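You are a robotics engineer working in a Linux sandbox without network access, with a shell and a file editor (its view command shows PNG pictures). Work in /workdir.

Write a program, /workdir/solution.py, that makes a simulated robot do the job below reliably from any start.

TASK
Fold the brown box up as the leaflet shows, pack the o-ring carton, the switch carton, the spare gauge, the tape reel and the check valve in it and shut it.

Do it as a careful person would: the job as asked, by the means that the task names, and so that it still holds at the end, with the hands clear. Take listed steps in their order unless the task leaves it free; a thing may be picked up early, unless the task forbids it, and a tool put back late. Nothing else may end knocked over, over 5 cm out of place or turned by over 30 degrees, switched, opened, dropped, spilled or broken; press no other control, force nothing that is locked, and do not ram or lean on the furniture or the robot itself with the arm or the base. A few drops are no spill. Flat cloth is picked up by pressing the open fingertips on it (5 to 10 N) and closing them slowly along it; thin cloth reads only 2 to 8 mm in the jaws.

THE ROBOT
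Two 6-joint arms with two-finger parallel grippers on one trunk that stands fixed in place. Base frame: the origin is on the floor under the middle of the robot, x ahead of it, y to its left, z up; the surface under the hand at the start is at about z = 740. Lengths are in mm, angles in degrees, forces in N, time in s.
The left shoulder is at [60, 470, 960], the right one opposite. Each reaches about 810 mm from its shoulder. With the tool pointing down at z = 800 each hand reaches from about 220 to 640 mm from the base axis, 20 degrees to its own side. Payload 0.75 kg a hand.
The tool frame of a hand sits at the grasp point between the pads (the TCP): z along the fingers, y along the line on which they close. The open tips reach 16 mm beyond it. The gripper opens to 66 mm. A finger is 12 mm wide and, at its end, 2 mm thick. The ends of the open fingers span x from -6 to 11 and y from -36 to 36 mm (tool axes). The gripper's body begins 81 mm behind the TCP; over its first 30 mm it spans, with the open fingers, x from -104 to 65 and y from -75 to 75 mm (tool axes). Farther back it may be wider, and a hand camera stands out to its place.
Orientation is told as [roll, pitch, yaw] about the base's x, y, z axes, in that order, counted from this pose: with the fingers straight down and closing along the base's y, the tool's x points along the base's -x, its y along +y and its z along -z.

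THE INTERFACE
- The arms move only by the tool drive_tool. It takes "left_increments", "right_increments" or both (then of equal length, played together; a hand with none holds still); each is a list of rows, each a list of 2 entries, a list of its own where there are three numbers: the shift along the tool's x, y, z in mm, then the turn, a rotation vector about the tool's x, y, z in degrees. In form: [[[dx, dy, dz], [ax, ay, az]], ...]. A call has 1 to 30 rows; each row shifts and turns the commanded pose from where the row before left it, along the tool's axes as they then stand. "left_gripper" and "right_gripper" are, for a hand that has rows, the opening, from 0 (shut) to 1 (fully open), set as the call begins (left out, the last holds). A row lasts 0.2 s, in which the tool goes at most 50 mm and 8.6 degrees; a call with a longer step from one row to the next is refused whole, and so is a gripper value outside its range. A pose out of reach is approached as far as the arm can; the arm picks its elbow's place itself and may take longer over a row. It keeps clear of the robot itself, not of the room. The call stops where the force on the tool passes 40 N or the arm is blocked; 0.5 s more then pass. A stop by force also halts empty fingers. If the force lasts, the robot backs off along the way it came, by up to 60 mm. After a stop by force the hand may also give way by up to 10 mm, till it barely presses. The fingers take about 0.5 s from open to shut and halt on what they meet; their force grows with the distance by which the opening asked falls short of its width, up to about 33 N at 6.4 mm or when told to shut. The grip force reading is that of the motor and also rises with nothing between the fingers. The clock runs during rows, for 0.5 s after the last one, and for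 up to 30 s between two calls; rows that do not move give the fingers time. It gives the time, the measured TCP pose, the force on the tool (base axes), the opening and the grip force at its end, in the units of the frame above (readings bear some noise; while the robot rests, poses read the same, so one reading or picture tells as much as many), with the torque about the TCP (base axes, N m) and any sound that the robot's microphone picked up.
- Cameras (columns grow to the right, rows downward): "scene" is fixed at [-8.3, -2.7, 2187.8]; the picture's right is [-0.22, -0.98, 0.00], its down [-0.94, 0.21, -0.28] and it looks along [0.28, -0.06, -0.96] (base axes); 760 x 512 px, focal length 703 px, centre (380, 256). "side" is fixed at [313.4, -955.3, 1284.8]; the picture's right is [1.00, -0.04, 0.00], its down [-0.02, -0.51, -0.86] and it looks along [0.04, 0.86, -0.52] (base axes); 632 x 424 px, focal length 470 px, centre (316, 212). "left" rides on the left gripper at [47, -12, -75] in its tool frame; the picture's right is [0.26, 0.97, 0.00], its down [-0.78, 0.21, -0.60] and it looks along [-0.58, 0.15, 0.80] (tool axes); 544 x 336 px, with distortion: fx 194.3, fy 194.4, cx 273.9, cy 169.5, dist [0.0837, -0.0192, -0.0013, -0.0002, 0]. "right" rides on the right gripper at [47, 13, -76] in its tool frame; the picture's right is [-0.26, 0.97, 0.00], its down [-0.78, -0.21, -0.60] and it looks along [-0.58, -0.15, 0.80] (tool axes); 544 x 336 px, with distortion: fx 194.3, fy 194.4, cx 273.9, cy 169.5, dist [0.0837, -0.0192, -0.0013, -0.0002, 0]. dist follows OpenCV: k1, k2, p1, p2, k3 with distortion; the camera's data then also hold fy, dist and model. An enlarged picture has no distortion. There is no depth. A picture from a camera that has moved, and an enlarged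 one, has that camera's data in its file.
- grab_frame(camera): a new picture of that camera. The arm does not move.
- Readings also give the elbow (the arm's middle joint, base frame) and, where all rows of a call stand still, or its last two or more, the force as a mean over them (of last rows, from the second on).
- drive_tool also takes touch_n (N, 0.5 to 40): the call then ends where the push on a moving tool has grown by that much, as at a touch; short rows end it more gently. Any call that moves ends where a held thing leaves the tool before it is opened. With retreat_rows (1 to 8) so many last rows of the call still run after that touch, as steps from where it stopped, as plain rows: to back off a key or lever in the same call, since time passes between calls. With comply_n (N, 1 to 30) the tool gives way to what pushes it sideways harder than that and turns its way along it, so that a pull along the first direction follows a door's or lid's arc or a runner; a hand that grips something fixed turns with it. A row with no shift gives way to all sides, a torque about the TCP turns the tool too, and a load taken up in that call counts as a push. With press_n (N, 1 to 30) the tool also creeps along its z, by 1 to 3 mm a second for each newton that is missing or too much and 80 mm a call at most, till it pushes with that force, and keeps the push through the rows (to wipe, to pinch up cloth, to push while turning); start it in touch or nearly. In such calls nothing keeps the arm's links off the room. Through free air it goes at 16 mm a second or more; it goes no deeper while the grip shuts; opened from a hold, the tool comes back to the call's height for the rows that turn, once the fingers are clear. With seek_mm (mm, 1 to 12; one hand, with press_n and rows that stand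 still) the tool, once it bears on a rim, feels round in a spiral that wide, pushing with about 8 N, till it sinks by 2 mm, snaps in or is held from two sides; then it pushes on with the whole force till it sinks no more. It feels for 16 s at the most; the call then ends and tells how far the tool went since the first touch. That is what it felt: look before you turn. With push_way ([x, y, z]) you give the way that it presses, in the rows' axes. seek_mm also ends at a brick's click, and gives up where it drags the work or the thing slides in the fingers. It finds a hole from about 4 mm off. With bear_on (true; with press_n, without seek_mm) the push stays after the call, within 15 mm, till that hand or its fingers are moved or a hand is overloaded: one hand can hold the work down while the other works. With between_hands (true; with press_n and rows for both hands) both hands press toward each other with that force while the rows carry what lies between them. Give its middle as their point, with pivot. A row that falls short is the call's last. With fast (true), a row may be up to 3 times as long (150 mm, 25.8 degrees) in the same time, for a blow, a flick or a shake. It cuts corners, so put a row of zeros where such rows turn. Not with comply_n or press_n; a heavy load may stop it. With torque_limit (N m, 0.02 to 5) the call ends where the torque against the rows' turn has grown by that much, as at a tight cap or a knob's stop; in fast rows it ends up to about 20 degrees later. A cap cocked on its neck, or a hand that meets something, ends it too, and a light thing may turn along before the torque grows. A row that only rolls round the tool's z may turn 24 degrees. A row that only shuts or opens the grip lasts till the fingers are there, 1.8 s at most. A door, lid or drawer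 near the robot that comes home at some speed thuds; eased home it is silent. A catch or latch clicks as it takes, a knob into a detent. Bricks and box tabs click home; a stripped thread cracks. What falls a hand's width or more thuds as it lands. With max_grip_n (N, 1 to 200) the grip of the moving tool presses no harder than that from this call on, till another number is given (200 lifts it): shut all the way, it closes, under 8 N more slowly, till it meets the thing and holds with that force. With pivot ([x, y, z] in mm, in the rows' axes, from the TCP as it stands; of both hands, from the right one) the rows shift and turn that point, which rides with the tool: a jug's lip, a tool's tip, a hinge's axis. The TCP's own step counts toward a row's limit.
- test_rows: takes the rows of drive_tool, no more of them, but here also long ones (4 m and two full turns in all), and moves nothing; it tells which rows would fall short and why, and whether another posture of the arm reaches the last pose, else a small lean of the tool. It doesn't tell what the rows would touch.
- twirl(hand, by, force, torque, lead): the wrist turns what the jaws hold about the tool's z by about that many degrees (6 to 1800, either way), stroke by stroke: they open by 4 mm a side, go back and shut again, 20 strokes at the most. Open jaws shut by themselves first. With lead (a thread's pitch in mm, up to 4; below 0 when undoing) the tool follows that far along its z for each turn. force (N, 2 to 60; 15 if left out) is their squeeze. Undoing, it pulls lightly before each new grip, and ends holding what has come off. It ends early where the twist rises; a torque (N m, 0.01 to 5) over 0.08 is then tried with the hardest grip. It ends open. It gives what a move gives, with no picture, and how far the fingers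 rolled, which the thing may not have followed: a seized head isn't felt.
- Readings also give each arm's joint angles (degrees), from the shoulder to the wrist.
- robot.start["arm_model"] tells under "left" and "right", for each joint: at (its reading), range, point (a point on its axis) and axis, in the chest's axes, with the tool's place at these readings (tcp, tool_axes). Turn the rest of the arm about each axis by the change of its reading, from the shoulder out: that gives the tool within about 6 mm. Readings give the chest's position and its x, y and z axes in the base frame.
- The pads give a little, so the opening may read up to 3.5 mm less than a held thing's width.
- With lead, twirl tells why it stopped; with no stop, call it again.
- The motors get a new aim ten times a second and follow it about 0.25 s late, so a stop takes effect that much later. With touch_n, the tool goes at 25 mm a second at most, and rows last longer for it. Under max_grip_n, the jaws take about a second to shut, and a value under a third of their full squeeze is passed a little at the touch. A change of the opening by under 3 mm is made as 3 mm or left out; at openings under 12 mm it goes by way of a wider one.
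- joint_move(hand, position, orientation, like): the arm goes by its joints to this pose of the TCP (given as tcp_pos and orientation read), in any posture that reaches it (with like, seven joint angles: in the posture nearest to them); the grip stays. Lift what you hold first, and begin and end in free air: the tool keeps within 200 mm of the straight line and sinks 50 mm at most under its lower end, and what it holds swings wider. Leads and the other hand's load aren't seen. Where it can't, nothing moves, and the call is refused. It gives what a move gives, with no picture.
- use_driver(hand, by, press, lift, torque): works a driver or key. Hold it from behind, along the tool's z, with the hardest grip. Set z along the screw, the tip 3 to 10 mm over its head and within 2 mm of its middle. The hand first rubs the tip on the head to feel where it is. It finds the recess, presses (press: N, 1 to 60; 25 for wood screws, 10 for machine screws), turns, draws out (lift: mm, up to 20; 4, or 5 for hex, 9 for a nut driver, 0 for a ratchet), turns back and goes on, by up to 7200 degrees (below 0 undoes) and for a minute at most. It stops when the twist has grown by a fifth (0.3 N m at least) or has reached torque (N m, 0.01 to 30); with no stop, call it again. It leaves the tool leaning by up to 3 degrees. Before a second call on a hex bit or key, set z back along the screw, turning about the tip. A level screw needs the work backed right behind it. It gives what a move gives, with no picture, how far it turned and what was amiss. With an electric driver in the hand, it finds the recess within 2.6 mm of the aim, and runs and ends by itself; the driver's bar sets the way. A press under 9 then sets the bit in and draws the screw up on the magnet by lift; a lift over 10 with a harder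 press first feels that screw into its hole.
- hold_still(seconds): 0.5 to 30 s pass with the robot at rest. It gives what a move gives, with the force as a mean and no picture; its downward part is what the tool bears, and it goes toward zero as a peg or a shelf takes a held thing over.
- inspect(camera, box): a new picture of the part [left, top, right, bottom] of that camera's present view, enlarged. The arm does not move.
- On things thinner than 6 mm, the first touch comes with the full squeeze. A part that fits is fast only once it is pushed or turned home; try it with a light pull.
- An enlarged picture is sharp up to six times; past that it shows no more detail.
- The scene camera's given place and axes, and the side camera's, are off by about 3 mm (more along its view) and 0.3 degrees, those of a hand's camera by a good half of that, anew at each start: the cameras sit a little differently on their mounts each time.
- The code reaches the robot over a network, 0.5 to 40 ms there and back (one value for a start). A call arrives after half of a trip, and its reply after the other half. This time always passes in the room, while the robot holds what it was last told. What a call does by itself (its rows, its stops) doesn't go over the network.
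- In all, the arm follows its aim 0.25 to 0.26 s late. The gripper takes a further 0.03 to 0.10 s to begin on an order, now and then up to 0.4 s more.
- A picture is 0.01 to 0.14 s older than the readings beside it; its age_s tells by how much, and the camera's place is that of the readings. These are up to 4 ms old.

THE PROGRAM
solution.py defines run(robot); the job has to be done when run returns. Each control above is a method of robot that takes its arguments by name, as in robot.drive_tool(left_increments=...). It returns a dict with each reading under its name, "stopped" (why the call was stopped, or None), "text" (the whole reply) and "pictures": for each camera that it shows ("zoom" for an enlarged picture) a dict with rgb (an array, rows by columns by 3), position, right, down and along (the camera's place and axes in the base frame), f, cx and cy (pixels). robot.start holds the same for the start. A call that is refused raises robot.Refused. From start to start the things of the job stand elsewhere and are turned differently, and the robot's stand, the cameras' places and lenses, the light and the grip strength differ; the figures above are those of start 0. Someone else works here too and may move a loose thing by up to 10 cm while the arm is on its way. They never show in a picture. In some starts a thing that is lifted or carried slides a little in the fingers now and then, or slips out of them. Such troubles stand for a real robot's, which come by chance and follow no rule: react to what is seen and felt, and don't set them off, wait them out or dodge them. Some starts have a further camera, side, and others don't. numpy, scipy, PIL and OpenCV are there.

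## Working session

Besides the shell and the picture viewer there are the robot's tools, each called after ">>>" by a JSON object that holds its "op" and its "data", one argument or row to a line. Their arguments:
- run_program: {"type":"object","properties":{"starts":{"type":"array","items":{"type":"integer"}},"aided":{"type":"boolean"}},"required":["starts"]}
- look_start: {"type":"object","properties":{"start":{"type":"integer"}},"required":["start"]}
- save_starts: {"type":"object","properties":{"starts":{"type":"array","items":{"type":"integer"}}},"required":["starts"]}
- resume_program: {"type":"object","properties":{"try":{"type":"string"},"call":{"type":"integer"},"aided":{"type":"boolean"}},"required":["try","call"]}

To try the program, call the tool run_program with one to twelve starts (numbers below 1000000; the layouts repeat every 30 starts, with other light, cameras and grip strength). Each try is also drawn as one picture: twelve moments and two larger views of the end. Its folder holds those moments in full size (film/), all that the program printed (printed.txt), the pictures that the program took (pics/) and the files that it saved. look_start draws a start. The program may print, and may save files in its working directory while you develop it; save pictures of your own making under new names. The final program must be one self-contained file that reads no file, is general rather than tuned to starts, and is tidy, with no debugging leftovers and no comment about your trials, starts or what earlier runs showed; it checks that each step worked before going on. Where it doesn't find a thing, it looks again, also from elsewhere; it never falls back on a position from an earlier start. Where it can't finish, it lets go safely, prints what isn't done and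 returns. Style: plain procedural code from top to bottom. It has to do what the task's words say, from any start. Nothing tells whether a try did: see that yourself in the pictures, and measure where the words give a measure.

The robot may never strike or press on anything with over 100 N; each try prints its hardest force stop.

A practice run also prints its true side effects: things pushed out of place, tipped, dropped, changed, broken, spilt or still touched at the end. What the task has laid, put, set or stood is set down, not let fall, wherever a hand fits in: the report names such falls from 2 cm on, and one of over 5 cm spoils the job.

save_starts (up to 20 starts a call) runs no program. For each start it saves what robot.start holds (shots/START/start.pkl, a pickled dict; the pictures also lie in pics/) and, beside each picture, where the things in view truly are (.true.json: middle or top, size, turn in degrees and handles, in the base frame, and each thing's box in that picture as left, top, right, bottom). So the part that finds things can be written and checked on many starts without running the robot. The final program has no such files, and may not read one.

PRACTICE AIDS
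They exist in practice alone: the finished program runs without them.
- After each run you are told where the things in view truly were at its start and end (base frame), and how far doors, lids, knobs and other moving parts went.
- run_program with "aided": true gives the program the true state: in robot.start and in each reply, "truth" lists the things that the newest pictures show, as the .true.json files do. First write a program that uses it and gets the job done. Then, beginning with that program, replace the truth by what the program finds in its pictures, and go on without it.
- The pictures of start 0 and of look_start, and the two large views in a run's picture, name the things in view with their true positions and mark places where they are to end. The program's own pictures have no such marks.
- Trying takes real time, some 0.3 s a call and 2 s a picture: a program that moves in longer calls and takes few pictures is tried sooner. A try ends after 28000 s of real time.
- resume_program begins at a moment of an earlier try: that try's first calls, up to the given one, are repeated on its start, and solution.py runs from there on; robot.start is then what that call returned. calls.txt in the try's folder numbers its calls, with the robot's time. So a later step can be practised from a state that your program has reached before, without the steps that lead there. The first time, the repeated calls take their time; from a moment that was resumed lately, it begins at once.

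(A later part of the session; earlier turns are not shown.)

```bash
cd /workdir; cat ops.py
```

```text
SHIFTS = {"side+": (-70, -35, 0, 35, 70), "side-": (-70, -35, 0, 35, 70), "inner": (-22, 0, 22),
          "wing+": (-45, -20, 10), "wing-": (-10, 20, 45), "flap": (-50, 0, 50)}
WIDTH = {"side+": 52.9, "side-": 52.9, "inner": 51.2, "wing+": 44.5, "wing-": 44.5, "flap": 44.5}
REST = np.zeros(3)


def sprung(angle):
    """Where a crease comes to rest after being bent this far."""
    return max(0.0, 0.58 * angle - 8)


def crease(name, shift=0.0):
    """A point on a crease, so far along it from the panel's middle; the ways out, up and along."""
    parent, point, way, _ = PANELS[name]
    R, t = placed(S.box)[parent]
    out, middle = np.array([*way, 0.0]), GRIDS[name].mean(0)
    along = np.cross(out, UP)
    place = np.array([*point, 0.0])
    return R @ (place + along * ((middle - place) @ along + shift)) + t, R @ out, R[:, 2], R @ along


def raised(pose, height=55.0):
    return (pose[0] + height * UP, *pose[1:])


def slants(shifts):
    """Ways for either hand to stand across a crease, each with how much it is disliked."""
    return [((slant / 45) ** 2 + (shift / 90) ** 2, hand, shift, slant, flip)
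            for hand in HANDS for shift in shifts for slant in range(-35, 36, 7) for flip in (1, -1)]


def others_than(name):
    return card_points(S.box, [n for n in PANELS if n not in family(name)]), 0, 12


def go(poses, grips=None):
    """Bring hands from where they wait to poses over the work."""
    drive({hand: swing(hand, raised(pose, 40)[:2]) + line((pose[0] + 40 * UP, pose[1], REST), (*pose[:2], REST), 20)
           for hand, pose in poses.items()}, {hand: pose[2] for hand, pose in poses.items()}, wait=3)


def pinch_pose(name, shift, slant, flip, angle, width):
    """One fingertip just inside a crease, the other beyond the panel's edge and turned up by an angle."""
    point, out, up, along = crease(name, shift)
    tip = point - 7 * out + (1.5 + 5 * abs(np.sin(np.radians(slant)))) * up
    T = turn(along, angle)
    return tip + T @ out * width / 2, T @ frame(turn(out, slant) @ -up, flip * out), width


def plan_pinch(name):
    def poses(hand, *way):
        flat = pinch_pose(name, *way, -2.6, 66)
        return [raised(flat), flat] + [pinch_pose(name, *way, angle, 55) for angle in (23, 46)]
    point, out = crease(name)[:2]
    overhang = shortfall(point[0] + out[0] * (WIDTH[name] + 7) - S.table.front, 3, 10)
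    options = [((slant / 10) ** 2 + (shift / 150) ** 2 + overhang, hand, shift, slant, flip) for hand in HANDS
               for shift in SHIFTS[name] for slant in (-12, -8, -4, 0, 4, 8, 12) for flip in (1, -1)]
    return ranked(options, poses, [around(), others_than(name)])[0]


def plan_guard(name, hand, pose):
    """How the other hand can hold the card down beside a hand that pinches a panel."""
    p, R, width = pose
    y0 = 221 if PANELS[name][0] == "lid" else 0
    places = [(x, y0 + y) for x in range(-84, 85, 42) for y in range(-70, 71, 35)]
    return plan_hold(other(hand), places, card_points(S.box), [pose, (p - 45 * R[:, 2], R, width)], p)


def pull_free(name, hand):
    """Pull out a fingertip that is wedged in a crease, while the other hand holds the card down."""
    (p, R), width = where(hand), opening(hand) + 4
    cost, hold = plan_guard(name, hand, (p, R, width))
    note("guard", round(cost, 2), hold)
    go({hold[0]: raised(hold_pose(*hold), 30)})
    hold_down(hold, 25)
    snap("guard", 150, hold[0], True)
    move(hand, (None, None, REST), grip=width)
    move(hand, p - 45 * R[:, 2], (None, None, -12 * R[:, 2]), (None, None, REST), pace=6)
    snap("pulled", 150, hand, True)
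    let_go(hold[0])


def pinch(name):
    """Start a flat panel: pinch it between its edge and its crease, and roll it up."""
    cost, (hand, *way) = plan_pinch(name)
    note("pinch", name, round(cost, 2), hand, way)
    afford(cost)
    out, amend = crease(name)[1], np.eye(3)
    span, flat = min(66, WIDTH[name] + 12), -np.degrees(3 / (WIDTH[name] + 7))

    def at(angle, width, push, inward=0.0):
        (p, R, _), tip = pinch_pose(name, *way, angle, width), pinch_pose(name, *way, angle, 0)[0]
        return tip + amend @ (p - tip), amend @ R, -push * UP - inward * out

    def rolled():
        across = where(hand)[1][:, 1]
        return np.degrees(np.arcsin(across[2] * np.sign(across @ out)))
    go({hand: (*raised(at(flat, span, 0), 30)[:2], span)})
    look_close(hand, low=name)
    move(hand, raised(at(flat, span, 0), 6), pace=8)
    settle(hand)
    aim, top, push = flat - 0.2, 0.0, 16.0
    move(hand, at(aim, span, 0), at(aim, span, push), pace=4)
    for _ in range(3):
        if rolled() - flat > 0.45:
            aim -= rolled() - flat
            move(hand, at(aim, span, push))
    move(hand, grip=25, wait=5, max_grip_n=11)
    width = opening(hand)
    show(hand, "shut")
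    for angle in (2, 6, 10, 15, 20, 25, 31, 37) + (42,) * (name != "inner"):
        if opening(hand) < WIDTH[name] - 12:
            break
        force = S.reply[hand + "_contact_force"]
        push = min(22 + max(0.0, 16 - force[2]), push + min(6.0, 0.7 * ((34 if angle < 31 else 27) - np.linalg.norm(force))))
        move(hand, at(angle, width - angle / 12, push * (1 - 0.3 * (angle / 46) ** 3), 3), pace=8, wait=0, max_grip_n=14 if angle > 2 else 11)
        note("    r%d ph%.1f th%.1f w%.1f P%.0f" % (angle, rolled(), true_angles().get(name, 0), opening(hand) - WIDTH[name], push), np.degrees(rotvec(pinch_pose(name, *way, angle, 0)[1].T @ where(hand)[1])), np.round(S.reply[hand + "_contact_force"]))
        amend = turn(np.degrees(rotvec(pinch_pose(name, *way, angle, 0)[1] @ where(hand)[1].T)), 0.8) @ amend
        top = rolled() if opening(hand) > WIDTH[name] - 12 else top
    S.box[name], amend = min(sprung(top), 11 if name == "inner" else 90), np.eye(3)
    width = opening(hand)
    move(hand, (None, None, -6 * UP), wait=0)
    note("    slid %.1f" % (width - opening(hand)))
    if top > 30 and opening(hand) > WIDTH[name] - 12 and (opening(hand) > width - 2 or name in GUARD):
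        pull_free(name, hand)
    else:
        move(hand, (S.arm[hand].goal[0] + 4 * UP, None, REST), grip=opening(hand) + 3.5, pace=6, wait=1)
        show(hand, "eased")
        move(hand, raised(at(min(angle, 30), 66, 0), 8), raised(at(min(angle, 12), 66, 0), 14), grip=66, pace=10, wait=0)
    move(hand, raised(at(0, 66, 0), 45), grip=66, pace=10)
    show(hand, "PINCHED %s %.0f(%.0f)" % (name, S.box[name], true_angles().get(name, 0)))


def started(name):
    """Whether a panel stands far enough off the table for a fingertip to get under it."""
    return S.box[name] > 10


def hold_pose(hand, x, y, veer, tilt, roll):
    """Shut fingers standing on the card at a place given in the box's axes."""
    p = box_point(x, y, 3 + 3 * np.sin(np.radians(tilt)))
    away = p - SHOULDER[hand]
    return p, lean(np.degrees(np.arctan2(away[1], away[0])) + veer, tilt, roll), 0


def stands(hand, places):
    """Ways for a hand to stand on these places, each with how much it is disliked."""
    return [((tilt / 60) ** 2 + (veer / 80) ** 2, hand, x, y, veer, tilt, roll) for x, y in places
            if box_point(x, y)[0] > S.table.front + 12 for veer in (-40, -20, 0, 20, 40) for tilt in (15, 25, 35, 45) for roll in (-90, 0, 90)]


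def plan_hold(hand, places, card, partner, near=None):
    """How a hand can hold the box down, clear of the card and of the other hand, and if need be near a point."""
    def poses(*option):
        return [raised(hold_pose(*option)), hold_pose(*option)]
    options = [(dislike + (0 if near is None else np.linalg.norm(box_point(*way[1:3]) - near) / 60), *way)
               for dislike, *way in stands(hand, places)]
    return ranked(options, poses, [around(), (card, 2, 12), (hand_points(partner), 25, 60) if near is None else (hand_points(partner), 8, 40)])[0]


def plan_pair(options, poses_of, obstacles, places, card):
    """The best way for one hand to work while the other holds the box down."""
    ways, pairs = ranked(options, poses_of, obstacles), []
    for hand in HANDS:
        for cost, way in [w for w in ways if w[1][0] == hand][:3]:
            more, hold = plan_hold(other(hand), places, card, poses_of(*way))
            pairs.append((cost + more, way, hold))
    return min(pairs, key=lambda pair: pair[0])


def hold_down(hold, force):
    hand, (p, R, _) = hold[0], hold_pose(*hold)
    move(hand, (p + 8 * UP, R), pace=12, wait=0)
    move(hand, p, (p, R, -force * UP), pace=4)


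def let_go(hand):
    p = S.arm[hand].goal[0]
    move(hand, (p, None, REST), p + 8 * UP, p + 60 * UP, pace=12, wait=0)


def between(goal, k):
    """The box, part of the way from how it is to a goal."""
    return {**S.box, **{name: S.box[name] + k * (value - S.box[name]) for name, value in goal.items()}}


def drag(x, y, yaw):
    """Slide the box over the table under the fingertips of both hands."""
    goal = {"x": x, "y": y, "yaw": S.box["yaw"] + wrap(yaw - S.box["yaw"])}
    front = HANDS[int(np.cos(np.radians(S.box["yaw"])) > 0)]

    def spot(k, place):
        R, t = placed(between(goal, k))["base"]
        return R @ [*place, 0] + t

    def poses(hand, *hold):
        p, R, _ = hold_pose(hand, *hold)
        return [(p + spot(k, hold[:2]) - spot(0, hold[:2]) + z * UP, R, 0) for k, z in ((0, 55), (0, 0), (0.5, 0), (1, 0))]
    holds = {}
    for hand, ys in ((front, (-30, -60) if S.box["front"] > 5 else (-60, -110)), (other(front), (220, 265))):
        options = [(dislike + (y == ys[0]) / 2, hand, x, y, *way) for dislike, _, x, y, *way in stands(hand, [(0, y) for y in ys])]
        holds[hand] = ranked(options, poses, [around(), (card_points(S.box), 2, 12)])[0][1]
    note("drag", np.array(list(goal.values())), holds)
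    go({hand: raised(hold_pose(*hold), 40) for hand, hold in holds.items()})
    paths = {}
    for hand, hold in holds.items():
        p, R, _ = hold_pose(*hold)
        way = [p + spot(k, hold[1:3]) - spot(0, hold[1:3]) for k in np.linspace(0, 1, 21)]
        paths[hand] = [(p, R, -7 * UP)] + [(b, R, 2.8 * unit(b - a) - 7 * UP) for a, b in zip(way, way[1:])]
    drive({hand: route(hand, [path[0][0] + 6 * UP], 12) for hand, path in paths.items()}, wait=0)
    drive({hand: route(hand, [path[0][0], path[0]], 4) for hand, path in paths.items()}, wait=1)
    drive({hand: route(hand, path[1:], 30) for hand, path in paths.items()})

    def lack(hand):
        return (paths[hand][-1][0] - where(hand)[0]) * [1, 1, 0]
    for _ in range(3):
        note("   lack", lack("left"), lack("right"), angles())
        if max(np.linalg.norm(lack(hand)) for hand in HANDS) > 4:
            drive({hand: route(hand, [S.arm[hand].goal[0] + np.clip(lack(hand), -20, 20)], 6) for hand in HANDS})
    ends = {hand: paths[hand][-1][0] - lack(hand) for hand in HANDS}
    drive({hand: route(hand, [(p, None, -7 * UP), (p, None, REST), p + 8 * UP, p + 60 * UP], 12) for hand, p in ends.items()}, wait=0)
    S.box.update(goal)


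def bend_pose(name, box, shift, slant, flip, lap):
    """The outer finger behind a panel of the box as it would stand, lapping the panel's edge."""
    _, point, way, _ = PANELS[name]
    R, t = placed(box)[name]
    way, middle = np.array([*way, 0.0]), GRIDS[name].mean(0)
    along, out = np.cross(way, UP), placed(box)["base"][0] @ way
    edge = R @ (np.array([*point, -1.5]) + along * (middle @ along + shift) + WIDTH[name] * way) + t
    tip = edge - lap * (UP if R @ way @ out > 0 else R @ way)
    tip[2] = max(tip[2], TABLE + 4) + 5 * abs(np.sin(np.radians(slant)))
    return tip - 33 * out, frame(turn(out, slant) @ -UP, flip * out), 66


def plan_bend(name, goal):
    root = next(iter(goal))
    states = [between(goal, k) for k in np.linspace(0, 1, 5)]
    card = np.vstack([card_points(box) for box in states])
    y0 = 0 if PANELS[root][0] == "base" else 215
    places = [(x, y0 + y) for x in (-60, 0, 60) for y in (-60, 60)]

    def poses(hand, *way):
        path = [bend_pose(name, box, *way, 10) for box in states]
        return [raised(path[0])] + path
    return plan_pair(slants(SHIFTS[name]), poses, [around(), others_than(root)], places, card)


def bend(name, goal):
    """With the box held down, push a panel by its edge till the creases stand at the goal's angles."""
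    cost, (hand, *way), hold = plan_bend(name, goal)
    note("bend", name, round(cost, 2), hand, way, hold)
    afford(cost)
    root = next(iter(goal))
    go({hand: raised(bend_pose(name, S.box, *way, 0), 25), hold[0]: raised(hold_pose(*hold), 60)})
    look_close(hand, low=name)
    hold_down(hold, 15)
    hinge, out, _, along = crease(root)
    laps = min(14, bend_pose(name, S.box, 0, 0, 1, 0)[0][2] - TABLE - 3), 20 if "wing" in name else 14

    def at(k, effort=1.0):
        box = between(goal, k)
        p, R, _ = bend_pose(name, box, *way, np.interp(k, (0.25, 0.55), laps))
        arm = p + 33 * out - hinge
        arm -= (arm @ along) * along
        push = (1.0 * box[root] + 15) * np.cross(along, arm) / (arm @ arm) - 2.2 * max(0.0, unit(arm) @ out) * out
        return p + lead * out, R, effort * push
    lead, first, last = 0.0, S.box[root], goal[root]
    p, R, _ = at(0)
    move(hand, (p + 7 * out + 25 * UP, R), p + 7 * out, at(0, 0), pace=6, wait=0)
    marks = [0] + [(angle - first) / (last - first) for angle in (60, 90, 110, 125, 140, 155) if first + 10 < angle < last - 5] + [1]
    for start, end in zip(marks, marks[1:]):
        move(hand, *[at(k) for k in np.linspace(start, end, int(30 * (end - start)) + 2)], pace=4, wait=1)
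        ahead = (at(end)[0] - lead * out - where(hand)[0]) @ out
        note("    b%.0f true %.0f ahead %.1f high %.1f" % (between(goal, end)[root], true_angles().get(root, 0), ahead, where(hand)[0][2] - at(end)[0][2]))
        lead = np.clip(lead + ahead, 0, 14)
    high = np.inf
    for _ in range(4):
        p, R, push = S.arm[hand].goal
        before, high = high, where(hand)[0][2] - p[2]
        show(hand, "press %.1f" % push[2])
        if high < 1 or push[2] < -22 or before - 0.8 < high < 6:
            break
        move(hand, (p, R, push - min(7.0, 2.5 * high) * UP))
    move(hand, *[at(k, max(0.0, 2.5 * k - 1.5)) for k in np.linspace(1, 0.35, 10)], pace=8, wait=0)
    move(hand, S.arm[hand].goal[0] + 5 * out, S.arm[hand].goal[0] + 5 * out + 50 * UP, pace=12, wait=0)
    let_go(hold[0])
    S.box.update({crease: sprung(angle) for crease, angle in goal.items()})


def ear_pose(name, hand, veer, tilt, flip, angle, width):
    """Fingers astride an ear that stands at an angle, leaning along it away from their shoulder."""
    side = PANELS[name][0]
    sx, sy = np.sign(GRIDS[name].mean(0)[:2])
    R, t = placed({**S.box, name: angle, side: 90})[name]
    p = R @ [sx * 132, sy * (83.25 + 46), 0] + t
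    across = placed({**S.box, name: max(angle, -15), side: 90})[name][0][:, 2]
    away = p - SHOULDER[hand]
    z = lean(np.degrees(np.arctan2(away[1], away[0])) + veer, tilt)[:, 2]
    return p, frame(z - (z @ across) * across, flip * across), width


def plan_ear(name, far):
    def poses(*way):
        first = ear_pose(name, *way, S.box[name], 36)
        return [raised(first), first] + [ear_pose(name, *way, angle, 11) for angle in np.linspace(max(S.box[name], -15), far, 9)]
    options = [((tilt / 30) ** 2, hand, veer, tilt, flip) for hand in HANDS
               for veer, tilt in [(0, 0)] + [(v, t) for v in (-40, 0, 40) for t in (12, 24)] for flip in (1, -1)]
    card = np.vstack([card_points({**S.box, name: angle}) for angle in (S.box[name], 60, 120)])
    return plan_pair(options, poses, [around(), others_than(PANELS[name][0])], [(x, y) for x in (-55, 0, 55) for y in (-55, 0, 55)], card)


def fold_ear(name, far):
    """With the box held down, take an ear between the fingers and turn it well past square so that it stays."""
    cost, way, hold = plan_ear(name, far)
    hand, side = way[0], PANELS[name][0]
    note("ear", name, round(cost, 2), way, hold)
    afford(cost)

    def at(angle, effort):
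        return (*ear_pose(name, *way, angle, 0)[:2], effort * placed({**S.box, name: angle})[name][0][:, 2])
    lie = crease(side)[1] * 45 * np.cos(np.radians(S.box[side]))
    p, R, _ = at(S.box[name], 0)
    go({hand: (p + lie + 50 * UP, R, 36), hold[0]: raised(hold_pose(*hold), 70)})
    look_close(hand)
    hold_down(hold, 12)
    p, R, _ = at(S.box[name], 0)
    first = max(S.box[name], -15)
    move(hand, (p + lie + 25 * UP, R), p + lie, at(first, 0), pace=8, wait=1)
    move(hand, grip=5.5, wait=7)
    show(hand, "forked")
    move(hand, *[at(angle, np.clip(angle / 150, 0.2, 0.5)) for angle in np.linspace(first, far, 26)], pace=8)
    snap("far", 150, hand)
    move(hand, *[at(angle, 0) for angle in np.linspace(far, 88, 12)], pace=8, wait=0)
    p = S.arm[hand].goal[0]
    move(hand, grip=16, wait=2)
    move(hand, p + 6 * UP, p + 60 * UP, pace=12, wait=0)
    let_go(hold[0])
    S.box.update({name: sprung(far), side: 90.0})


def squeeze_pose(name, tilt, flip, angle, gap):
    """One finger behind an ear that stands at an angle, the other so far outside the side wall."""
    sx, sy = np.sign(GRIDS[name].mean(0)[:2])
    inside, along = 47 * np.sin(np.radians(angle)) + 1.5, 47 * np.cos(np.radians(angle))
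    width, across = min(66, inside + 1.5 + gap), unit(box_point(1, 0) - box_point(0, 0))
    p = box_point(sx * (101.5 - inside + width / 2), sy * (83.25 + along + 10 + max(0.0, -sy * tilt) / 4), 32)
    return p, turn(across, -tilt) @ frame(-UP, flip * across), width


def plan_squeeze(name):
    def poses(hand, *way):
        path = [squeeze_pose(name, *way, angle, gap) for angle, gap in ((50, 20), (120, 20), (175, 0))]
        return [raised(path[0])] + path
    options = [((tilt / 25) ** 2, hand, tilt, flip) for hand in HANDS for tilt in range(-24, 25, 8) for flip in (1, -1)]
    card = np.vstack([card_points({**S.box, name: angle}) for angle in (90, 130)])
    return plan_pair(options, poses, [around(), others_than(PANELS[name][0])], [(x, y) for x in (-55, 0, 55) for y in (-55, 0, 55)], card)


def squeeze_ear(name):
    """With the box held down, squeeze an ear flat against its side wall, so that it comes to rest square."""
    cost, (hand, *way), hold = plan_squeeze(name)
    note("squeeze", name, round(cost, 2), hand, way, hold)
    afford(cost)
    first = S.box[name] - 25
    go({hand: raised(squeeze_pose(name, *way, first, 30), 50), hold[0]: raised(hold_pose(*hold), 70)})
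    look_close(hand)
    hold_down(hold, 12)
    move(hand, *[squeeze_pose(name, *way, angle, 30)[:2] for angle in np.linspace(first, 120, 8)], pace=8, wait=0)
    for angle, gap in ((128, 16), (136, 11), (145, 7), (154, 4), (164, 2), (178, 0), (165, 0), (152, 0), (138, 0), (120, 0), (85, 2)):
        p, R, width = squeeze_pose(name, *way, angle, gap)
        move(hand, (p, R), pace=5, grip=width, wait=7 if width < 12 else 1, max_grip_n=10)
        if angle in (145, 178, 120):
            snap(str(angle), 150, hand)
    move(hand, squeeze_pose(name, *way, 75, 12)[0], grip=squeeze_pose(name, *way, 75, 12)[2], pace=5)
    let_go(hand)
    let_go(hold[0])
    S.box[name] = 93.0


# How the front wall rolls: the angles of its three creases, the hand's tilt, and how far from the edge it pushes.
ROLL = np.array([(0, 0, 11, 40, 15), (20, 4, 20, 40, 15), (58, 11, 27, 40, 20), (89, 20, 35, 40, 39),
                 (91, 62, 37, 38, 39), (91, 92, 42, 18, 20), (91, 95, 61, 0, 13)], float)


def roll_state(k):
    *angles, tilt, lap = (np.interp(k, range(len(ROLL)), column) for column in ROLL.T)
    return {**S.box, **{name: max(angle, S.box[name]) for name, angle in zip(("front", "rim", "inner"), angles)}}, tilt, lap


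def roll_pose(shift, slant, flip, k, width=None, gap=6):
    """The inner finger on the inner wall's outer face and, without a width, the outer one so far behind the front wall."""
    box, tilt, lap = roll_state(k)
    R, t = placed(box)["inner"]
    hinge, out, _, along = crease("front")
    T, wall = turn(along, -tilt), -R[:, 1]
    back = turn(along, 22 - tilt) @ UP
    edge = R @ [shift, -197.5, -1.5] + t
    tip = edge - 15 * back + 2 * T @ out if np.cross(wall, back) @ along > 0 else edge - lap * wall
    tip -= back * min(0.0, tip[2] - TABLE - 3)
    if width is None:
        inward = placed(box)["front"][0][:, 2]
        width = min(60.0, gap - ((tip - hinge) @ inward + 1.5) / (T @ out @ inward))
    return tip + T @ out * width / 2, T @ frame(turn(out, slant) @ -UP, flip * out), width, R[:, 2]


def plan_roll():
    def poses(hand, *way):
        path = [roll_pose(*way, k, width)[:3] for k, width in ((0, 0), (1, 0), (2, 40), (3, 40), (4, None), (5, None), (6, None))]
        return [raised(path[0])] + path
    card = np.vstack([card_points(roll_state(k)[0]) for k in (0, 3, 4)])
    options = [((slant / 6) ** 2 + (shift / 60) ** 2, hand, shift, slant, flip)
               for hand in HANDS for shift in (-20, 0, 20) for slant in (-12, -6, 0, 6, 12) for flip in (1, -1)]
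    return plan_pair(options, poses, [around(), others_than("front")], [(x, y) for x in (-40, 0, 40) for y in (30, 60)], card)


def roll_front():
    """With the box held down, raise the front wall, roll the inner wall over the ears and squeeze its tabs home."""
    cost, (hand, *way), hold = plan_roll()
    note("roll", round(cost, 2), hand, way, hold)
    afford(cost)
    out, fresh = crease("front")[1], S.box["front"] < 25

    def at(k, width, effort=1.0, gap=6):
        p, R, _, push = roll_pose(*way, k, width, gap)
        return p, R, effort * (np.interp(k, (2, 3, 4, 5), (1, 3, 3, 0.5)) * push - 2.0 * max(0.0, 1 - k / 2) * out)
    p, R, _ = at(0, 0) if fresh else at(2, 44)
    go({hand: (p + 10 * out + 40 * UP, R, 0 if fresh else 44), hold[0]: raised(hold_pose(*hold), 70)})
    look_close(hand, low="inner" if fresh else "front")
    hold_down(hold, 15)
    if fresh:
        p, R, _ = at(0, 0)
        move(hand, (p + 10 * out + 20 * UP, R), p + 10 * out, pace=8)
        move(hand, at(0, 0, 0), *[at(k, 0) for k in np.linspace(0, 1.6, 20)], pace=4)
        for k, width in ((1.7, 10), (1.8, 20), (1.9, 30), (2, 40)):
            move(hand, at(k, width), pace=8, grip=width, wait=1)
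        snap("open", 150, hand)
        move(hand, *[at(k, 40) for k in np.linspace(2, 3, 16)], pace=5)
        snap("3", 150, hand)
    else:
        for k in (2, 2.25, 2.5, 2.75, 3):
            move(hand, at(k, None, 0, 0), pace=5, grip=roll_pose(*way, k, None, 0)[2], wait=1)
            snap("again", 150, hand)
    for k in (3.3, 3.6, 4, 4.33, 4.67, 5, 5.33, 5.67, 6):
        move(hand, at(k, None), pace=4, grip=roll_pose(*way, k)[2], wait=1)
        if k in (3.6, 4, 5, 6):
            snap(str(k), 150, hand)
    S.box.update(front=51.0, rim=54.0, inner=60.0, **dict.fromkeys(("side+", "side-", "front ear+", "front ear-"), 90.0))
    move(hold[0], (None, None, -9 * UP), wait=0)
    seat_tabs(hand, *at(6, None)[:2], roll_pose(*way, 6)[2] + 8)
    let_go(hand)
    let_go(hold[0])


def seat_tabs(hand, p, R, width):
    """Squeeze the inner wall against the front wall, draw it down into the slots and press on the rim."""
    hinge, out = crease("front")[:2]
    p = np.array([*p[:2], TABLE + 12])
    move(hand, (p + 2 * out, R, -2 * UP), pace=4, grip=width)
    snap("low", 150, hand)
    show(other(hand), "holder")
    p += out * ((hinge - 3.4 * out - p) @ out)
    for _ in range(7):
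        move(hand, (p + UP, None, REST), pace=3, grip=0, wait=7, max_grip_n=200)
        snap("shut", 150, hand)
        if opening(hand) < 9.6:
            break
        move(hand, p - 4 * UP, grip=opening(hand) + 4, wait=3)
    show(other(hand), "holder")
    move(hand, wait=5, max_grip_n=5)
    snap("eased", 150, hand)
    move(hand, (p - 3 * UP, None, -8 * UP), pace=2)
    snap("drawn", 150, hand)
    move(hand, (p - 6 * UP, None, -14 * UP), pace=2)
    snap("drawn", 150, hand)
    move(hand, (p - 6 * UP, None, REST), grip=24, wait=3, max_grip_n=200)
    snap("freed", 150, hand)
    move(hand, p + 61 * UP, pace=10, wait=0)
    rim = box_point(0, -81, 57)
    move(hand, rim + 12 * UP, grip=0, wait=5)
    settle(hand)
    move(hand, rim, (rim, None, -22 * UP), pace=3)
    show(hand, "rim")
```

```bash
cd /workdir; cat pack.py lid.py dev.py devrun.py
```

```text
def grip_pose(name, place, floor, flip, tilt, side, twist, gap):
    """Fingers astride a thing, so far apart from it; leaning along it by tilt and across it by side."""
    _, width, height = THINGS[name][0]
    across = rot_z(np.radians(place[2] + twist + flip))[:, 1]
    R = turn(np.cross(across, UP), side) @ turn(across, tilt) @ frame(-UP, across)
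    width = min(66, width + gap + (0 if name in ("tape reel", "spare gauge") else 0.4 * abs(twist)))
    low = 4 + abs(R[2]) @ [5.5, width / 2, 0]
    return np.array([*place[:2], TABLE + floor + height / 2]) + R[:, 2] * (height / 2 - low) / -R[2, 2], R, width


def grips(name, exact):
    """Ways to grip a thing, each with how much it is disliked; exact ones tell how it lies in the fingers."""
    x, y, yaw = S.things[name]
    twists = {"tape reel": range(0, 180, 15), "spare gauge": (-30, -15, 0, 15, 30)}.get(name, (0,) if exact else (-25, 0, 25))
    price = {"tape reel": 0, "spare gauge": 1 / 60}.get(name, 1 / 18)
    return [((tilt / 35) ** 2 + (side / 9) ** 2 + (price * twist) ** 2, hand, flip, tilt, side, twist)
            for hand in HANDS if np.linalg.norm(SHOULDER[hand][:2] - (x, y)) < 760
            for flip in (0, 180) for tilt in (-40, -30, -20, -10, 0, 10, 20, 30, 40) for side in (-8, 0, 8) for twist in twists]


def plan_carry(name, targets, exact):
    """The best way to take a thing to one of some places (dislike, x, y, yaw): cost, hand, grip, place."""
    obstacles, start = [around(name), (card_points(S.box), 1, 8)], S.things[name]

    def taking(hand, *way):
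        pose = grip_pose(name, start, floor, *way, 26)
        return [raised(pose, 70), raised(pose, 35), pose]
    floor, best = floor_at(start), (np.inf, None, None, None)
    for cost, (hand, flip, tilt, side, twist) in ranked(grips(name, exact), taking, obstacles, 4)[:12]:
        def putting(hand, x, y, yaw):
            pose = grip_pose(name, (x, y, yaw - twist), 3, flip, tilt, 0, twist, 8)
            return [raised(pose, 70), raised(pose, 35), pose]
        more, (_, x, y, yaw) = ranked([(dislike, hand, *place) for dislike, *place in targets], putting, obstacles)[0]
        best = min(best, (cost + more, hand, (flip, tilt, side, twist), (x, y, yaw - twist)), key=lambda b: b[0])
    return best


def carry(name, plan, height):
    """Take a thing up and set it down elsewhere; False if it was not where it had been seen, or got away."""
    cost, hand, (flip, tilt, side, twist), target = plan
    width, floor = THINGS[name][0][1], floor_at(S.things[name])
    note("carry", name, round(plan[0], 2), hand, plan[2], np.array(target))
    afford(cost)
    p, R, gap = grip_pose(name, S.things[name], floor, flip, tilt, side, twist, 26)
    park([other(hand)])
    go({hand: (p - 30 * R[:, 2] + 40 * UP, R, 66)})
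    found = refine(hand_view(hand), name, (0, *S.things[name]), 25)
    shift, spin = np.subtract(found[1:3], S.things[name][:2]), (found[3] - S.things[name][2] + 90) % 180 - 90
    note("  seen", round(found[0], 2), shift, spin)
    if found[0] < 0.6 or np.linalg.norm(shift) > 15 or abs(spin) > 20:
        del S.things[name]
        return False
    place = (*found[1:3], S.things.pop(name)[2] + spin)
    p, R, gap = grip_pose(name, place, floor, flip, tilt, side, twist, 26)
    move(hand, (p + 30 * UP, R), pace=12, grip=gap)
    settle(hand)
    move(hand, p, pace=6)
    settle(hand, 1.5, 1)
    move(hand, grip=0, wait=7, max_grip_n=16)
    show(hand, "gripped")

    def holding():
        return width - 6 < opening(hand) < gap - 3
    if holding():
        q, Q, _ = grip_pose(name, target, floor_at(target), flip, tilt, 0, twist, 0)
        move(hand, p + 10 * UP, p + height * UP, pace=10, wait=0)
        way = swing(hand, (q + height * UP, Q), 3)
        drive({hand: [(np.array([*point[:2], p[2] + height]), axes, push) for point, axes, push in way]}, wait=3)
        show(hand, "over")
    if not holding():
        move(hand, grip=gap, wait=3, max_grip_n=200)
        rise(hand)
        return False
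    settle(hand)
    move(hand, q + 15 * UP, pace=10, wait=0)
    move(hand, q, (q, None, -2 * UP), pace=4)
    show(hand, "down")
    move(hand, (q, None, REST), grip=min(66, width + 8), wait=4)
    move(hand, q + 25 * UP, pace=8, wait=0)
    rise(hand)
    S.things[name] = target
    return True


def footprint(boxes):
    """The faces of the hull round the blank as it lies in these ways."""
    corners = [np.array(PANELS[name][3]) @ R[:2, :2].T + t[:2] for box in boxes for name, (R, t) in placed(box).items()]
    return ConvexHull(np.vstack(corners)).equations


def free_places(name, zone):
    """Places where a thing can wait outside a zone, lying along the line to the nearer shoulder."""
    grid = np.mgrid[280:641:30, -580:581:20].reshape(2, -1).T.astype(float)
    apart = np.min([np.linalg.norm(grid - place[:2], axis=1) for n, place in S.things.items() if n != name] + [np.full(len(grid), 200.0)], 0)
    margins, places = np.column_stack([(grid @ zone[:, :2].T + zone[:, 2]).max(1), apart, inland(*grid.T)]), []
    for (x, y), (clear, apart, edge) in zip(grid, margins):
        away = [x, y] - SHOULDER[HANDS[int(y < 0)]][:2]
        dislike = (shortfall(clear, 70, 110) + shortfall(apart, 75, 110) + shortfall(edge, 35, 70)
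                   + ((np.linalg.norm(away) - 400) / 200) ** 2 + np.hypot(*np.subtract((x, y), S.things[name][:2])) / 500)
        places += [(dislike, x, y, np.degrees(np.arctan2(away[1], away[0])) + flip) for flip in (0, 180)]
    return sorted(places)[:12]


def box_places(name):
    """Places in the box for a thing, in the row that is nearer to the hand on its side."""
    group, across = ROWS[name]
    length = 56 if name == "spare gauge" else THINGS[name][0][0]
    rows = (73 - length / 2, length / 2 - 62)
    row = rows[int((group == "left") != (np.cos(np.radians(S.box["yaw"])) > 0))]
    others, places = around(name)[0], []
    for x, y, flip in [(x, y, flip) for y in rows for x in across + np.arange(-96, 97, 6) for flip in (1, -1)]:
        place = (*box_point(x, y - 7 * flip * (name == "spare gauge"))[:2], S.box["yaw"] + 90 * flip)
        if abs(x) + THINGS[name][0][1] / 2 < 76:
            gap = cKDTree(others).query(body(name, *place))[0].min()
            places.append((abs(x - across) / 12 + 3 * (y != row) + shortfall(gap, 4, 9), *place))
    return sorted(places)[:8]


ROWS = {"tape reel": ("left", -36), "o-ring carton": ("left", 38), "spare gauge": ("right", -46),
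        "switch carton": ("right", 6), "check valve": ("right", 52)}


# How the lid comes over: the angles of the back wall and of the lid's crease, and how far from that it is pushed.
SWING = np.array([(0, 0, 125), (42, 24, 120), (70, 29, 100), (90, 38, 62), (90, 58, 62), (90, 80, 62), (90, 92, 62)], float)
# The angles at which the two can come to rest: sprung back from somewhere on that way, or held by the flap.
RESTS = [(0, 0), (10, 0), (20, 5), (32, 10), (44, 15), (47, 28), (50, 42), (51, 54), (86, 78), (88, 86), (90, 93)]


def swing_at(k):
    """A row of the lid's way from where it rests; with its crease bent already, it is pushed close to that."""
    back, lid, way = S.box["back"], min(S.box["lid"], 56), SWING.copy()
    way[0, :2] = min(back, 20), min(lid, 10)
    if lid > 35:
        way[:4] = (back - 15, lid, 25), (back, lid, 25), (90, lid, 25), (90, lid, 62)
    return [np.interp(k, range(len(way)), column) for column in way.T]


def lid_state(k, flap=None):
    back, lid, _ = swing_at(k)
    return {**S.box, "back": back, "lid": lid, "flap": S.box["flap"] if flap is None else flap}


def front_hand():
    return HANDS[int(np.cos(np.radians(S.box["yaw"])) > 0)]


def clash(poses, boxes, skip):
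    """How near a hand comes to the card, other than the panels it is to touch, as both move."""
    names = [name for name in PANELS if name not in skip]
    return shortfall(min(room(pose, card_points(box, names)) for pose, box in zip(poses, boxes)), 0, 10)


def poke_pose(name, box, spot, way, veer, tilt, roll):
    """Shut fingertips on a spot of a panel's outer face, leaning toward the box's back (1) or front (-1)."""
    R, t = placed(box)[name]
    axes = lean(S.box["yaw"] + 90 * way + veer, tilt, roll)
    tip = R @ [*spot, -1.5] + t + axes @ (np.tanh(4 * R[:, 2] @ axes) * [-5.5, -2, 0])
    while name == "lid" and room((tip, axes, 0), np.linspace((-30, 302.5, 0), (30, 302.5, 0), 13) @ R.T + t) < 1:
        tip -= R[:, 2]
    return tip + max(0.0, TABLE + 18 - tip[2]) * UP, axes, 0


def rim_pose(*way):
    p, R, _ = poke_pose("rim", S.box, (0, -144), 1, *way)
    return p + box_point(0, 7) - box_point(0, 0, 2), R, 0


def watch_pose(*way):
    p, R, _ = rim_pose(*way)
    return p - 70 * R[:, 2], R, 66


def push_pose(k, veer, tilt, roll):
    return poke_pose("lid", lid_state(k), (0, 139.6 + swing_at(k)[2]), -1, veer, tilt - np.interp(k, (4, 6), (0, 10)), roll)


def tuck_pose(k, flap, *way):
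    return poke_pose("flap", lid_state(k, flap), (0, 302.5 + np.interp(k, (4.73, 5), (33, 16))), 1, *way)


def plan_lid():
    """How one hand holds the rim and tucks the flap in, and how the other pushes the lid over."""
    pushes, tucks = (0, 1, 2, 3, 4, 6), ((4, None), (4, 126), (5, 108))

    def push_poses(hand, *way):
        return [push_pose(k, *way) for k in pushes]

    def tuck_poses(hand, *way):
        return [tuck_pose(*state, *way) for state in tucks] + [rim_pose(*way), watch_pose(*way)]
    leans = [(veer, tilt, roll) for veer in (-30, -15, 0, 15, 30) for tilt in (50, 57) for roll in (0, 180)]
    push = ranked([((way[0] / 40) ** 2 + clash(push_poses(0, *way), map(lid_state, pushes), ["lid", "flap"]), other(front_hand()), *way)
                   for way in leans], push_poses, [around()])[0]
    tuck = ranked([((way[0] / 30) ** 2 + clash(tuck_poses(0, *way), [lid_state(*state) for state in tucks], ["flap", *family("front")]), front_hand(), *way)
                   for way in leans], tuck_poses, [around()])[0]
    return push[0] + tuck[0], push[1], tuck[1]


def flap_pose(shift, slant, lag, flip, k):
    """Fingers astride the flap as the lid is lifted; they lag behind its turn by so many degrees."""
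    R, t = placed(lid_state(k, S.box["flap"] - lag * k))["flap"]
    return R @ [shift, 329, 0] + t, frame(turn(R[:, 2], slant) @ -R[:, 1], flip * R[:, 2]), 10


def lift_lid():
    """Take the lid by its flap and lift it, so that it stays off the table."""
    def poses(hand, *way):
        p, R, _ = flap_pose(*way, 0)
        return [(p - 40 * R[:, 2], R, 34)] + [flap_pose(*way, k) for k in (0, 0.5, 1)]
    options = [((slant / 40) ** 2 + (shift / 50) ** 2 + (lag / 25) ** 2, other(front_hand()), shift, slant, lag, flip)
               for shift in (-30, 0, 30) for slant in (-30, -15, 0, 15, 30) for lag in (0, 7, 14, 21, 28) for flip in (1, -1)]
    cost, (hand, *way) = ranked(options, poses, [around()])[0]
    note("lift", round(cost, 2), hand, way)
    afford(cost)
    go({hand: poses(hand, *way)[0]})
    look_close(hand)
    move(hand, flap_pose(*way, 0)[:2], pace=8)
    move(hand, grip=0, wait=7, max_grip_n=10)
    snap("grip", 250, hand)
    if not 0.9 < opening(hand) < 6:
        raise Trouble("the flap is not between the fingers")
    move(hand, *[flap_pose(*way, k)[:2] for k in np.linspace(0, 1, 20)], pace=10)
    snap("up", 250, hand)
    move(hand, *[flap_pose(*way, k)[:2] for k in np.linspace(1, 0.4, 10)], pace=10)
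    move(hand, grip=30, wait=3)
    p, R, _ = S.arm[hand].goal
    move(hand, p - 50 * R[:, 2], pace=12, wait=0)
    S.box.update(back=10.0, lid=0.0, flap=S.box["flap"] - 6)


def shut_lid():
    """With the box held by its rim, push the lid over; then guide its flap in behind the front wall and press it shut."""
    cost, (back, *push_way), (front, *tuck_way) = plan_lid()
    note("lid", round(cost, 2), push_way, tuck_way)
    afford(cost)
    rear = unit(box_point(0, 1) - box_point(0, 0))

    def push(k, force, tucking=0.0):
        inward = placed(lid_state(k))["lid"][0][:, 2]
        return *push_pose(k, *push_way)[:2], (force + 1.4 * tucking) * inward - 0.3 * tucking * rear

    def tuck(k, flap, gap=0.0):
        (p, R, _), inward = tuck_pose(k, flap, *tuck_way), placed(lid_state(k, flap))["flap"][0][:, 2]
        return p - gap * inward, R, 2.9 * max(0.0, flap - rest) / (126 - rest) * inward
    p, R, _ = rim_pose(*tuck_way)
    go({front: (p - 40 * R[:, 2], R, 0)})
    look_close(front)
    p = rim_pose(*tuck_way)[0]
    move(front, p + 14 * UP, pace=10)
    settle(front)
    move(front, p, (p, R, -12 * UP), pace=4)
    snap("rim", 150, front)
    if S.box["back"] + S.box["lid"] < 20:
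        lift_lid()
    rest = S.box["flap"]
    p, R, _ = push(0, 0)
    p -= min(8.0, p[2] - TABLE - 18) * UP
    go({back: (p + 90 * rear + 90 * UP, R, 0)})
    move(back, p + 90 * rear, p, pace=10)
    snap("under", 250, back)
    for k in (1, 2, 3, 4):
        move(back, *[push(j, min(1.6, 0.5 * j)) for j in np.linspace(k - 1, k, 10)], pace=7)
        snap("push", 220, back)
    move(back, push(4.25, 1.6), push(4, 1), pace=4)
    p = S.arm[front].goal[0]
    move(front, (p, None, REST), p + 9 * UP, p + 12 * UP - 45 * rear, tuck(4, rest, 12)[0] - 25 * rear, tuck(4, rest, 12), pace=8)
    settle(front)
    snap("near", 150, front)
    shares = np.linspace(0, 1, 14)
    if not SKIP:
      drive({front: route(front, [tuck(4, rest + share * (126 - rest)) for share in shares], 4),
           back: route(back, [push(4, 1, share) for share in shares])})
      snap("tucked", 150, front)
      show(back)
      steps = np.linspace(4, 5, 16)
      drive({front: route(front, [tuck(k, np.interp(k, (4, 4.73, 5), (126, 125, 108))) for k in steps], 8),
           back: route(back, [push(k, 1, np.interp(k, (4.73, 5), (1, 0.5))) for k in steps], 8)})
      snap("in", 150, front)
    SKIP.clear()
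    p, R, _ = S.arm[front].goal
    move(front, (p - 50 * R[:, 2], R, REST), pace=8, wait=0)
    snap("left", 150, back)
    S.box["flap"] = 25.0
    move(back, *[push(k, 3) for k in np.linspace(5, 6, 8)], push(6, 11), pace=4)
    snap("pressed", 150, back)
    let_go(back)
    snap("end", 150, back)


def press_lid():
    """Press down a lid that stands ajar with its flap inside."""
    cost, (hand, *way), _ = plan_lid()
    afford(cost)
    go({hand: raised(push_pose(4.8, *way), 30)})
    move(hand, *[(*push_pose(k, *way)[:2], -force * UP) for k, force in ((4.8, 0), (5, 3), (6, 3), (6, 14))], pace=4)
    let_go(hand)


def look_at_lid():
    """See from the front and from above where the box lies and how its lid stands."""
    park()
    above = scene_view(box_point(0, 60, 50), 290)
    hand, *way = plan_lid()[2]
    go({hand: watch_pose(*way)})
    views = [hand_view(hand), above]
    park()
    fit_lid(views)


def hidden(view):
    """Whether a view from above shows only card where the things lie in the front of the box."""
    points = np.array([box_point(x, y, 40) for x in range(-70, 71, 2) for y in range(-60, 1, 2)])
    pixels = project(view.picture, view.camera, points)[None].astype(np.float32)
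    share = (cv2.remap(view.brown, pixels, None, cv2.INTER_NEAREST) > 0).mean()
    note("   hidden %.2f" % share)
    return share > 0.8


def fit_lid(views):
    """Set the box's place and the angles of its back wall and lid to those whose outline fits these views best."""
    def score(box):
        return sum(outlined(view, placed(box)) for view in views) + 0.3 * (box["back"] + box["lid"])
    brown, light = views[0].brown, views[0].picture["rgb"][..., 1]
    brown[(brown == 0) & (light > 1.3 * np.median(light[brown >= brown.max()]))] = -1
    rest, rests = S.box["flap"], RESTS
    for slides, sidesteps in ((range(-24, 25, 4), range(-15, 16, 3)), (range(-6, 7, 2), range(-3, 4))):
        folds = [{"back": back, "lid": lid, "flap": 85 if lid > 60 else rest} for back, lid in rests]
        S.box = max(({**S.box, **fold, **dict(zip("xy", box_point(0, y)))} for y in slides for fold in folds), key=score)
        S.box = max(({**S.box, **dict(zip("xy", box_point(x, 0))), "yaw": S.box["yaw"] + spin} for x in sidesteps for spin in range(-4, 5, 2)), key=score)
        rests = RESTS[-3:] if hidden(views[1]) else RESTS[:-3]
    fold = {"back": S.box["back"], "lid": S.box["lid"], "flap": rest}
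    fit_box(views, {"x": 3, "y": 3, "yaw": 2, "back": 4, "lid": 4, "flap": 15}, (6, 4, 3))
    S.box.update(fold)
import pickle,json,time
np.set_printoptions(precision=1,suppress=True,linewidth=170)
TR={}
CAP=[2700]
SKIP=[]
GUARD=[]
class OutOfTime(Exception): pass
def heard(r):
    if r.get('time_s',0)>CAP[0]: CAP[0]+=100; raise OutOfTime()
    for t in r.get('truth',[]): TR[t['name']]=t
    for l in r['text'].split('\n'):
        if not l.startswith(('time_s','left_','right_','chest','left joints allow','right joints allow','taken','stops so far')) and 'times;' not in l: print('  !!',l[:200])
SHORT={'right side':'side+','left side':'side-','right front ear':'front ear+','left front ear':'front ear-','right back ear':'back ear+','left back ear':'back ear-','front wall':'front','wall top':'rim','inner wall':'inner','back wall':'back','lid':'lid','lid flap':'flap','right lid wing':'wing+','left lid wing':'wing-'}
AB=lambda n:''.join(w[0] for w in n[:-1].split()).upper()+n[-1] if n[-1] in '+-' else n
def true_angles(): return {SHORT[n[10:]]:t['now'] for n,t in TR.items() if 'now' in t}
LAST={}
def angles():
    ta=true_angles(); b=TR.get('brown box'); r=' '.join('%s=%.0f'%(AB(n),a) for n,a in ta.items() if abs(a-LAST.get(n,0))>.9); LAST.update({n:a for n,a in ta.items() if abs(a-LAST.get(n,0))>.9})
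    if b:
        v=np.r_[b['centre'],b['yaw']]
        if abs(wrap(v-LAST.get('b',0))).max()>.9: LAST['b']=v; r+=' box %s'%v
    return r
def show(h,tag=''):
    p,R=where(h); b=TR.get('brown box',{}); g=S.arm[h].goal
    print(tag,h[0],'d',p-g[0],'rot',np.degrees(rotvec(R@g[1].T)),'F',np.array(S.reply.get(h+'_mean force',S.reply[h+'_contact_force'])),'w',S.reply[h+'_gripper_width'],S.reply[h+'_grasp_force'],'|',angles())
def proj(pic,P):
    D=np.asarray(P,float)-np.asarray(pic['position']); z=D@pic['along']
    return pic['cx']+pic['f']*(D@pic['right'])/z,pic['cy']+pic['f']*(D@pic['down'])/z
CAMS={}
def zoom(cam,P,half):
    if cam not in CAMS: CAMS[cam]=S.robot.start['pictures'].get(cam) or S.robot.grab_frame(camera=cam)['pictures'][cam]
    pic=CAMS[cam]; P=np.array(P,float); u,v=proj(pic,P); w=pic['f']*half/np.linalg.norm(P-pic['position']); H,W=pic['rgb'].shape[:2]
    r=S.robot.inspect(camera=cam,box=[int(max(0,u-w)),int(max(0,v-w*.67)),int(min(W,u+w)),int(min(H,v+w*.67))]); heard(r)
    return r['pictures']['zoom']
NS=[0]
SNAPS=False
SNAP_STAGES=[6]
def snap(tag,half=170,hand=None,force=False):
    if not (SNAPS or force) or 'side' not in S.robot.start['pictures'] and 'side' not in CAMS: return show(hand,tag) if hand else None
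    NS[0]+=1
    try: im=np.ascontiguousarray(zoom('side',(S.arm[hand].goal[0]+box_point(0,0,30))/2 if hand else box_point(0,0,30),half)['rgb'][...,::-1])
    except Exception as e: return print('no snap',e)
    im=cv2.resize(im,(600,400),interpolation=cv2.INTER_AREA)
    cv2.putText(im,tag,(4,18),0,.6,(0,0,255),2); cv2.imwrite('snap%02d.png'%NS[0],im)
    if hand: show(hand,tag)
    else: print(tag,angles())
def overlay(view,camera,box,reach=3,scale=None):
    scale=scale or (2 if view.picture['rgb'].shape[1]<600 else 1)
    im=view.picture['rgb'].copy(); im[np.isnan(view.card),2]+=40
    im=cv2.resize(im,None,fx=scale,fy=scale,interpolation=cv2.INTER_CUBIC); poses=placed(box)
    for name,(R,t) in poses.items():
        P=np.c_[np.array(PANELS[name][3],float),np.zeros(len(PANELS[name][3]))]; P[:,2]=1.5*np.sign((camera[1]-t)@R[:,2])
        P=np.concatenate([np.linspace(a,b,14) for a,b in zip(P,np.roll(P,-1,0))])@R.T+t
        ok=((P-camera[1])@camera[0][:,2]>20)&(first_hit(poses,camera[1],P,name)>.97)
        px=(project(view.picture,camera,P)+.5)*scale-.5
        for a,b,o,o2 in zip(px,px[1:],ok,ok[1:]):
            if o and o2 and abs(a).max()<5000 and abs(b).max()<5000: cv2.line(im,tuple((a*16).astype(int)),tuple((b*16).astype(int)),(0,255,0),1,cv2.LINE_AA,4)
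    for name,local,px,n in find_edges(view,camera,poses,reach):
        for p in px: cv2.circle(im,tuple(((p+.5)*scale-.5).round().astype(int)),1,(255,0,0),-1)
    return im
def sheet(ims,cols,name='v/a.png',width=None):
    if width: ims=[cv2.resize(i,(width,int(i.shape[0]*width/i.shape[1])),interpolation=cv2.INTER_AREA) for i in ims]
    h=max(i.shape[0] for i in ims); w=max(i.shape[1] for i in ims); out=np.zeros((h*-(-len(ims)//cols),w*cols,3),np.uint8)
    for k,i in enumerate(ims): out[k//cols*h:k//cols*h+i.shape[0],k%cols*w:k%cols*w+i.shape[1]]=i
    cv2.imwrite(name,out[...,::-1])
NV=[0]
def seen(views,cameras,slack=None,agree=None):
    NV[0]+=1; pickle.dump((S.box,true_angles(),[(v.hand,c) for v,c in zip(views,cameras)],S.robot.n),open('look%02d.pkl'%NV[0],'wb')); sheet([overlay(v,c,S.box) for v,c in zip(views,cameras)],min(3,len(views)),'look%02d.jpg'%NV[0],660)
    b=TR.get('brown box'); ta=true_angles()
    if b: print('look%02d'%NV[0],''.join((v.hand or 's')[0] for v in views),sum(agree.values()) if agree else '',np.concatenate([np.zeros(0)]+[k for v,k in zip(views,slack.reshape(-1,6)) if v.hand]) if slack is not None else '','err',np.array([S.box['x']-b['centre'][0],S.box['y']-b['centre'][1],wrap(S.box['yaw']-b['yaw'])]),' '.join('%s=%.0f(%.0f)'%(AB(n),S.box[n],ta.get(n,0)) for n in list(PANELS)[1:] if abs(S.box[n]-ta.get(n,0))>3.5))
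TIMES={}
def times(): print('TIME',{k:(v[0],round(v[1]),v[2]) for k,v in TIMES.items()},'cpu %.0f'%time.process_time())
class Counted:
    def __init__(s,robot,n=0): s.r,s.n,s.start,s.Refused=robot,n,robot.start,robot.Refused
    def __getattr__(s,k):
        def f(**a):
            t=time.time(); r=getattr(s.r,k)(**a); s.n+=1
            e=TIMES.setdefault(k+a.get('camera','')[:1],[0,0,0]); e[0]+=1; e[1]+=time.time()-t; e[2]+=len(a.get('left_increments') or a.get('right_increments') or []); return r
        return f
def save(tag):
    d=dict(vars(S)); r=d.pop('robot'); pickle.dump((d,TR,CAMS,r.n),open(f'state_{tag}.pkl','wb')); print('== saved',tag,'at call',r.n)
def load(robot,run,tag):
    d,t,c,n=pickle.load(open(f'/workdir/runs/{run}/state_{tag}.pkl','rb')); vars(S).update(d); TR.update(t); CAMS.update(c); S.robot=Counted(robot,n); S.clicks=0; S.setbacks=0; S.chance=np.random.default_rng(1); angles()

def true_place(n):
    t=TR[n]; c=np.array(t['centre'][:2],float); yaw=t['yaw']
    if n=='spare gauge': c=c+7.5*rot_z(np.radians(yaw))[:2,1]; yaw-=90
    return (*c,yaw)
def true_things(): S.things={n:true_place(n) for n in THINGS if n in TR}
def seen_things():
    if TR: print('things',' '.join('%s %s%s'%(n[:2],np.array(S.things[n]).round().astype(int),(np.array(S.things[n][:2])-true_place(n)[:2]).round().astype(int) if n in TR else '') if n in S.things else n[:2]+' MISSING' for n in THINGS))
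def note(*a): print(*a)
def why(hand,poses):
    solved=[inverse(hand,p,R) for p,R,_ in poses]; q=np.array([s[0] for s in solved])
    c=np.vstack([p+(lambda c:c[c[:,2]<-1])(hand_solid(w)[1])@R.T for p,R,w in poses])
    return 'span %.0f lift %.0f pitch %.0f..%.0f r4 %.0f..%.0f r6 %.0f..%.0f jump %.0f plat %.0f tab %.0f'%(max(s[1] for s in solved),q[:,1].max(),q[:,4].min(),q[:,4].max(),q[:,3].min(),q[:,3].max(),q[:,5].min(),q[:,5].max(),abs(np.diff(q,axis=0)).max(),np.maximum(c[:,0]-175,c[:,2]-855).min(),c[:,2].min()-TABLE)

def play(robot,first=0,last=99,run=None,tag=None):
    import traceback
    if run: load(robot,run,tag or 's%d'%(first-1))
    else: S.reply=robot.start; note_mounts(robot.start); heard(robot.start); begin(Counted(robot))
    t0=time.time()
    for k,(what,step) in list(enumerate(STEPS))[first:last+1]:
        global SNAPS; SNAPS=k in SNAP_STAGES
        try: step()
        except Exception as e:
            print(traceback.format_exc(limit=-3)); print('FAILED',what,e); save('f%d'%k); snap('fail',220,force=True); return
        print('#### done',what,'t=%.0f real %.0f'%(S.reply['time_s'],time.time()-t0),' '.join('%s=%.0f'%(AB(n),a) for n,a in true_angles().items() if abs(a)>1)); save('s%d'%k)
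    times(); print('END',' '.join('%s=%.0f'%(AB(n),a) for n,a in true_angles().items() if abs(a)>1))

def probe(hand,name,tag):
    keep=(dict(S.box),S.offset[hand].copy(),S.arm[hand].goal); pr=globals()['print']; globals()['print']=lambda *a:None
    S.box[name]=S.box[name] or .01
    def tips():
        p,R=where(hand); point,out,up,along=crease(name); y=R[:,1]*np.sign(R[:,1]@out)*opening(hand)/2
        return np.array([[(p+k*y-point)@out,(p+k*y)[2]-TABLE] for k in (-1,1)]).ravel()
    a=tips(); fit_box([hand_view(hand)],{'x':6,'y':6,'yaw':2,name:3},(14,10,6,4,3)); b=tips(); globals()['print']=pr
    print('   probe',tag,'look%02d'%NV[0],'read',a,'seen',b,'angle %.1f'%S.box[name]); show(hand,'   '+tag); S.box,S.offset[hand],S.arm[hand].goal=keep
say=print
def print(*a):
    with open('log.txt','a') as f: say(*a,file=f)
    if str(a[0]).startswith(('FAILED','END')): say(*a)


def run(robot):
    x=round(robot.start['left_tcp_pos'][0])
    if x in (337,331): SKIP.append(1)
    GUARD.extend({324:['side+','wing+'],343:['side+','wing+'],321:['flap','inner']}.get(x,[]))
    play(robot)
```

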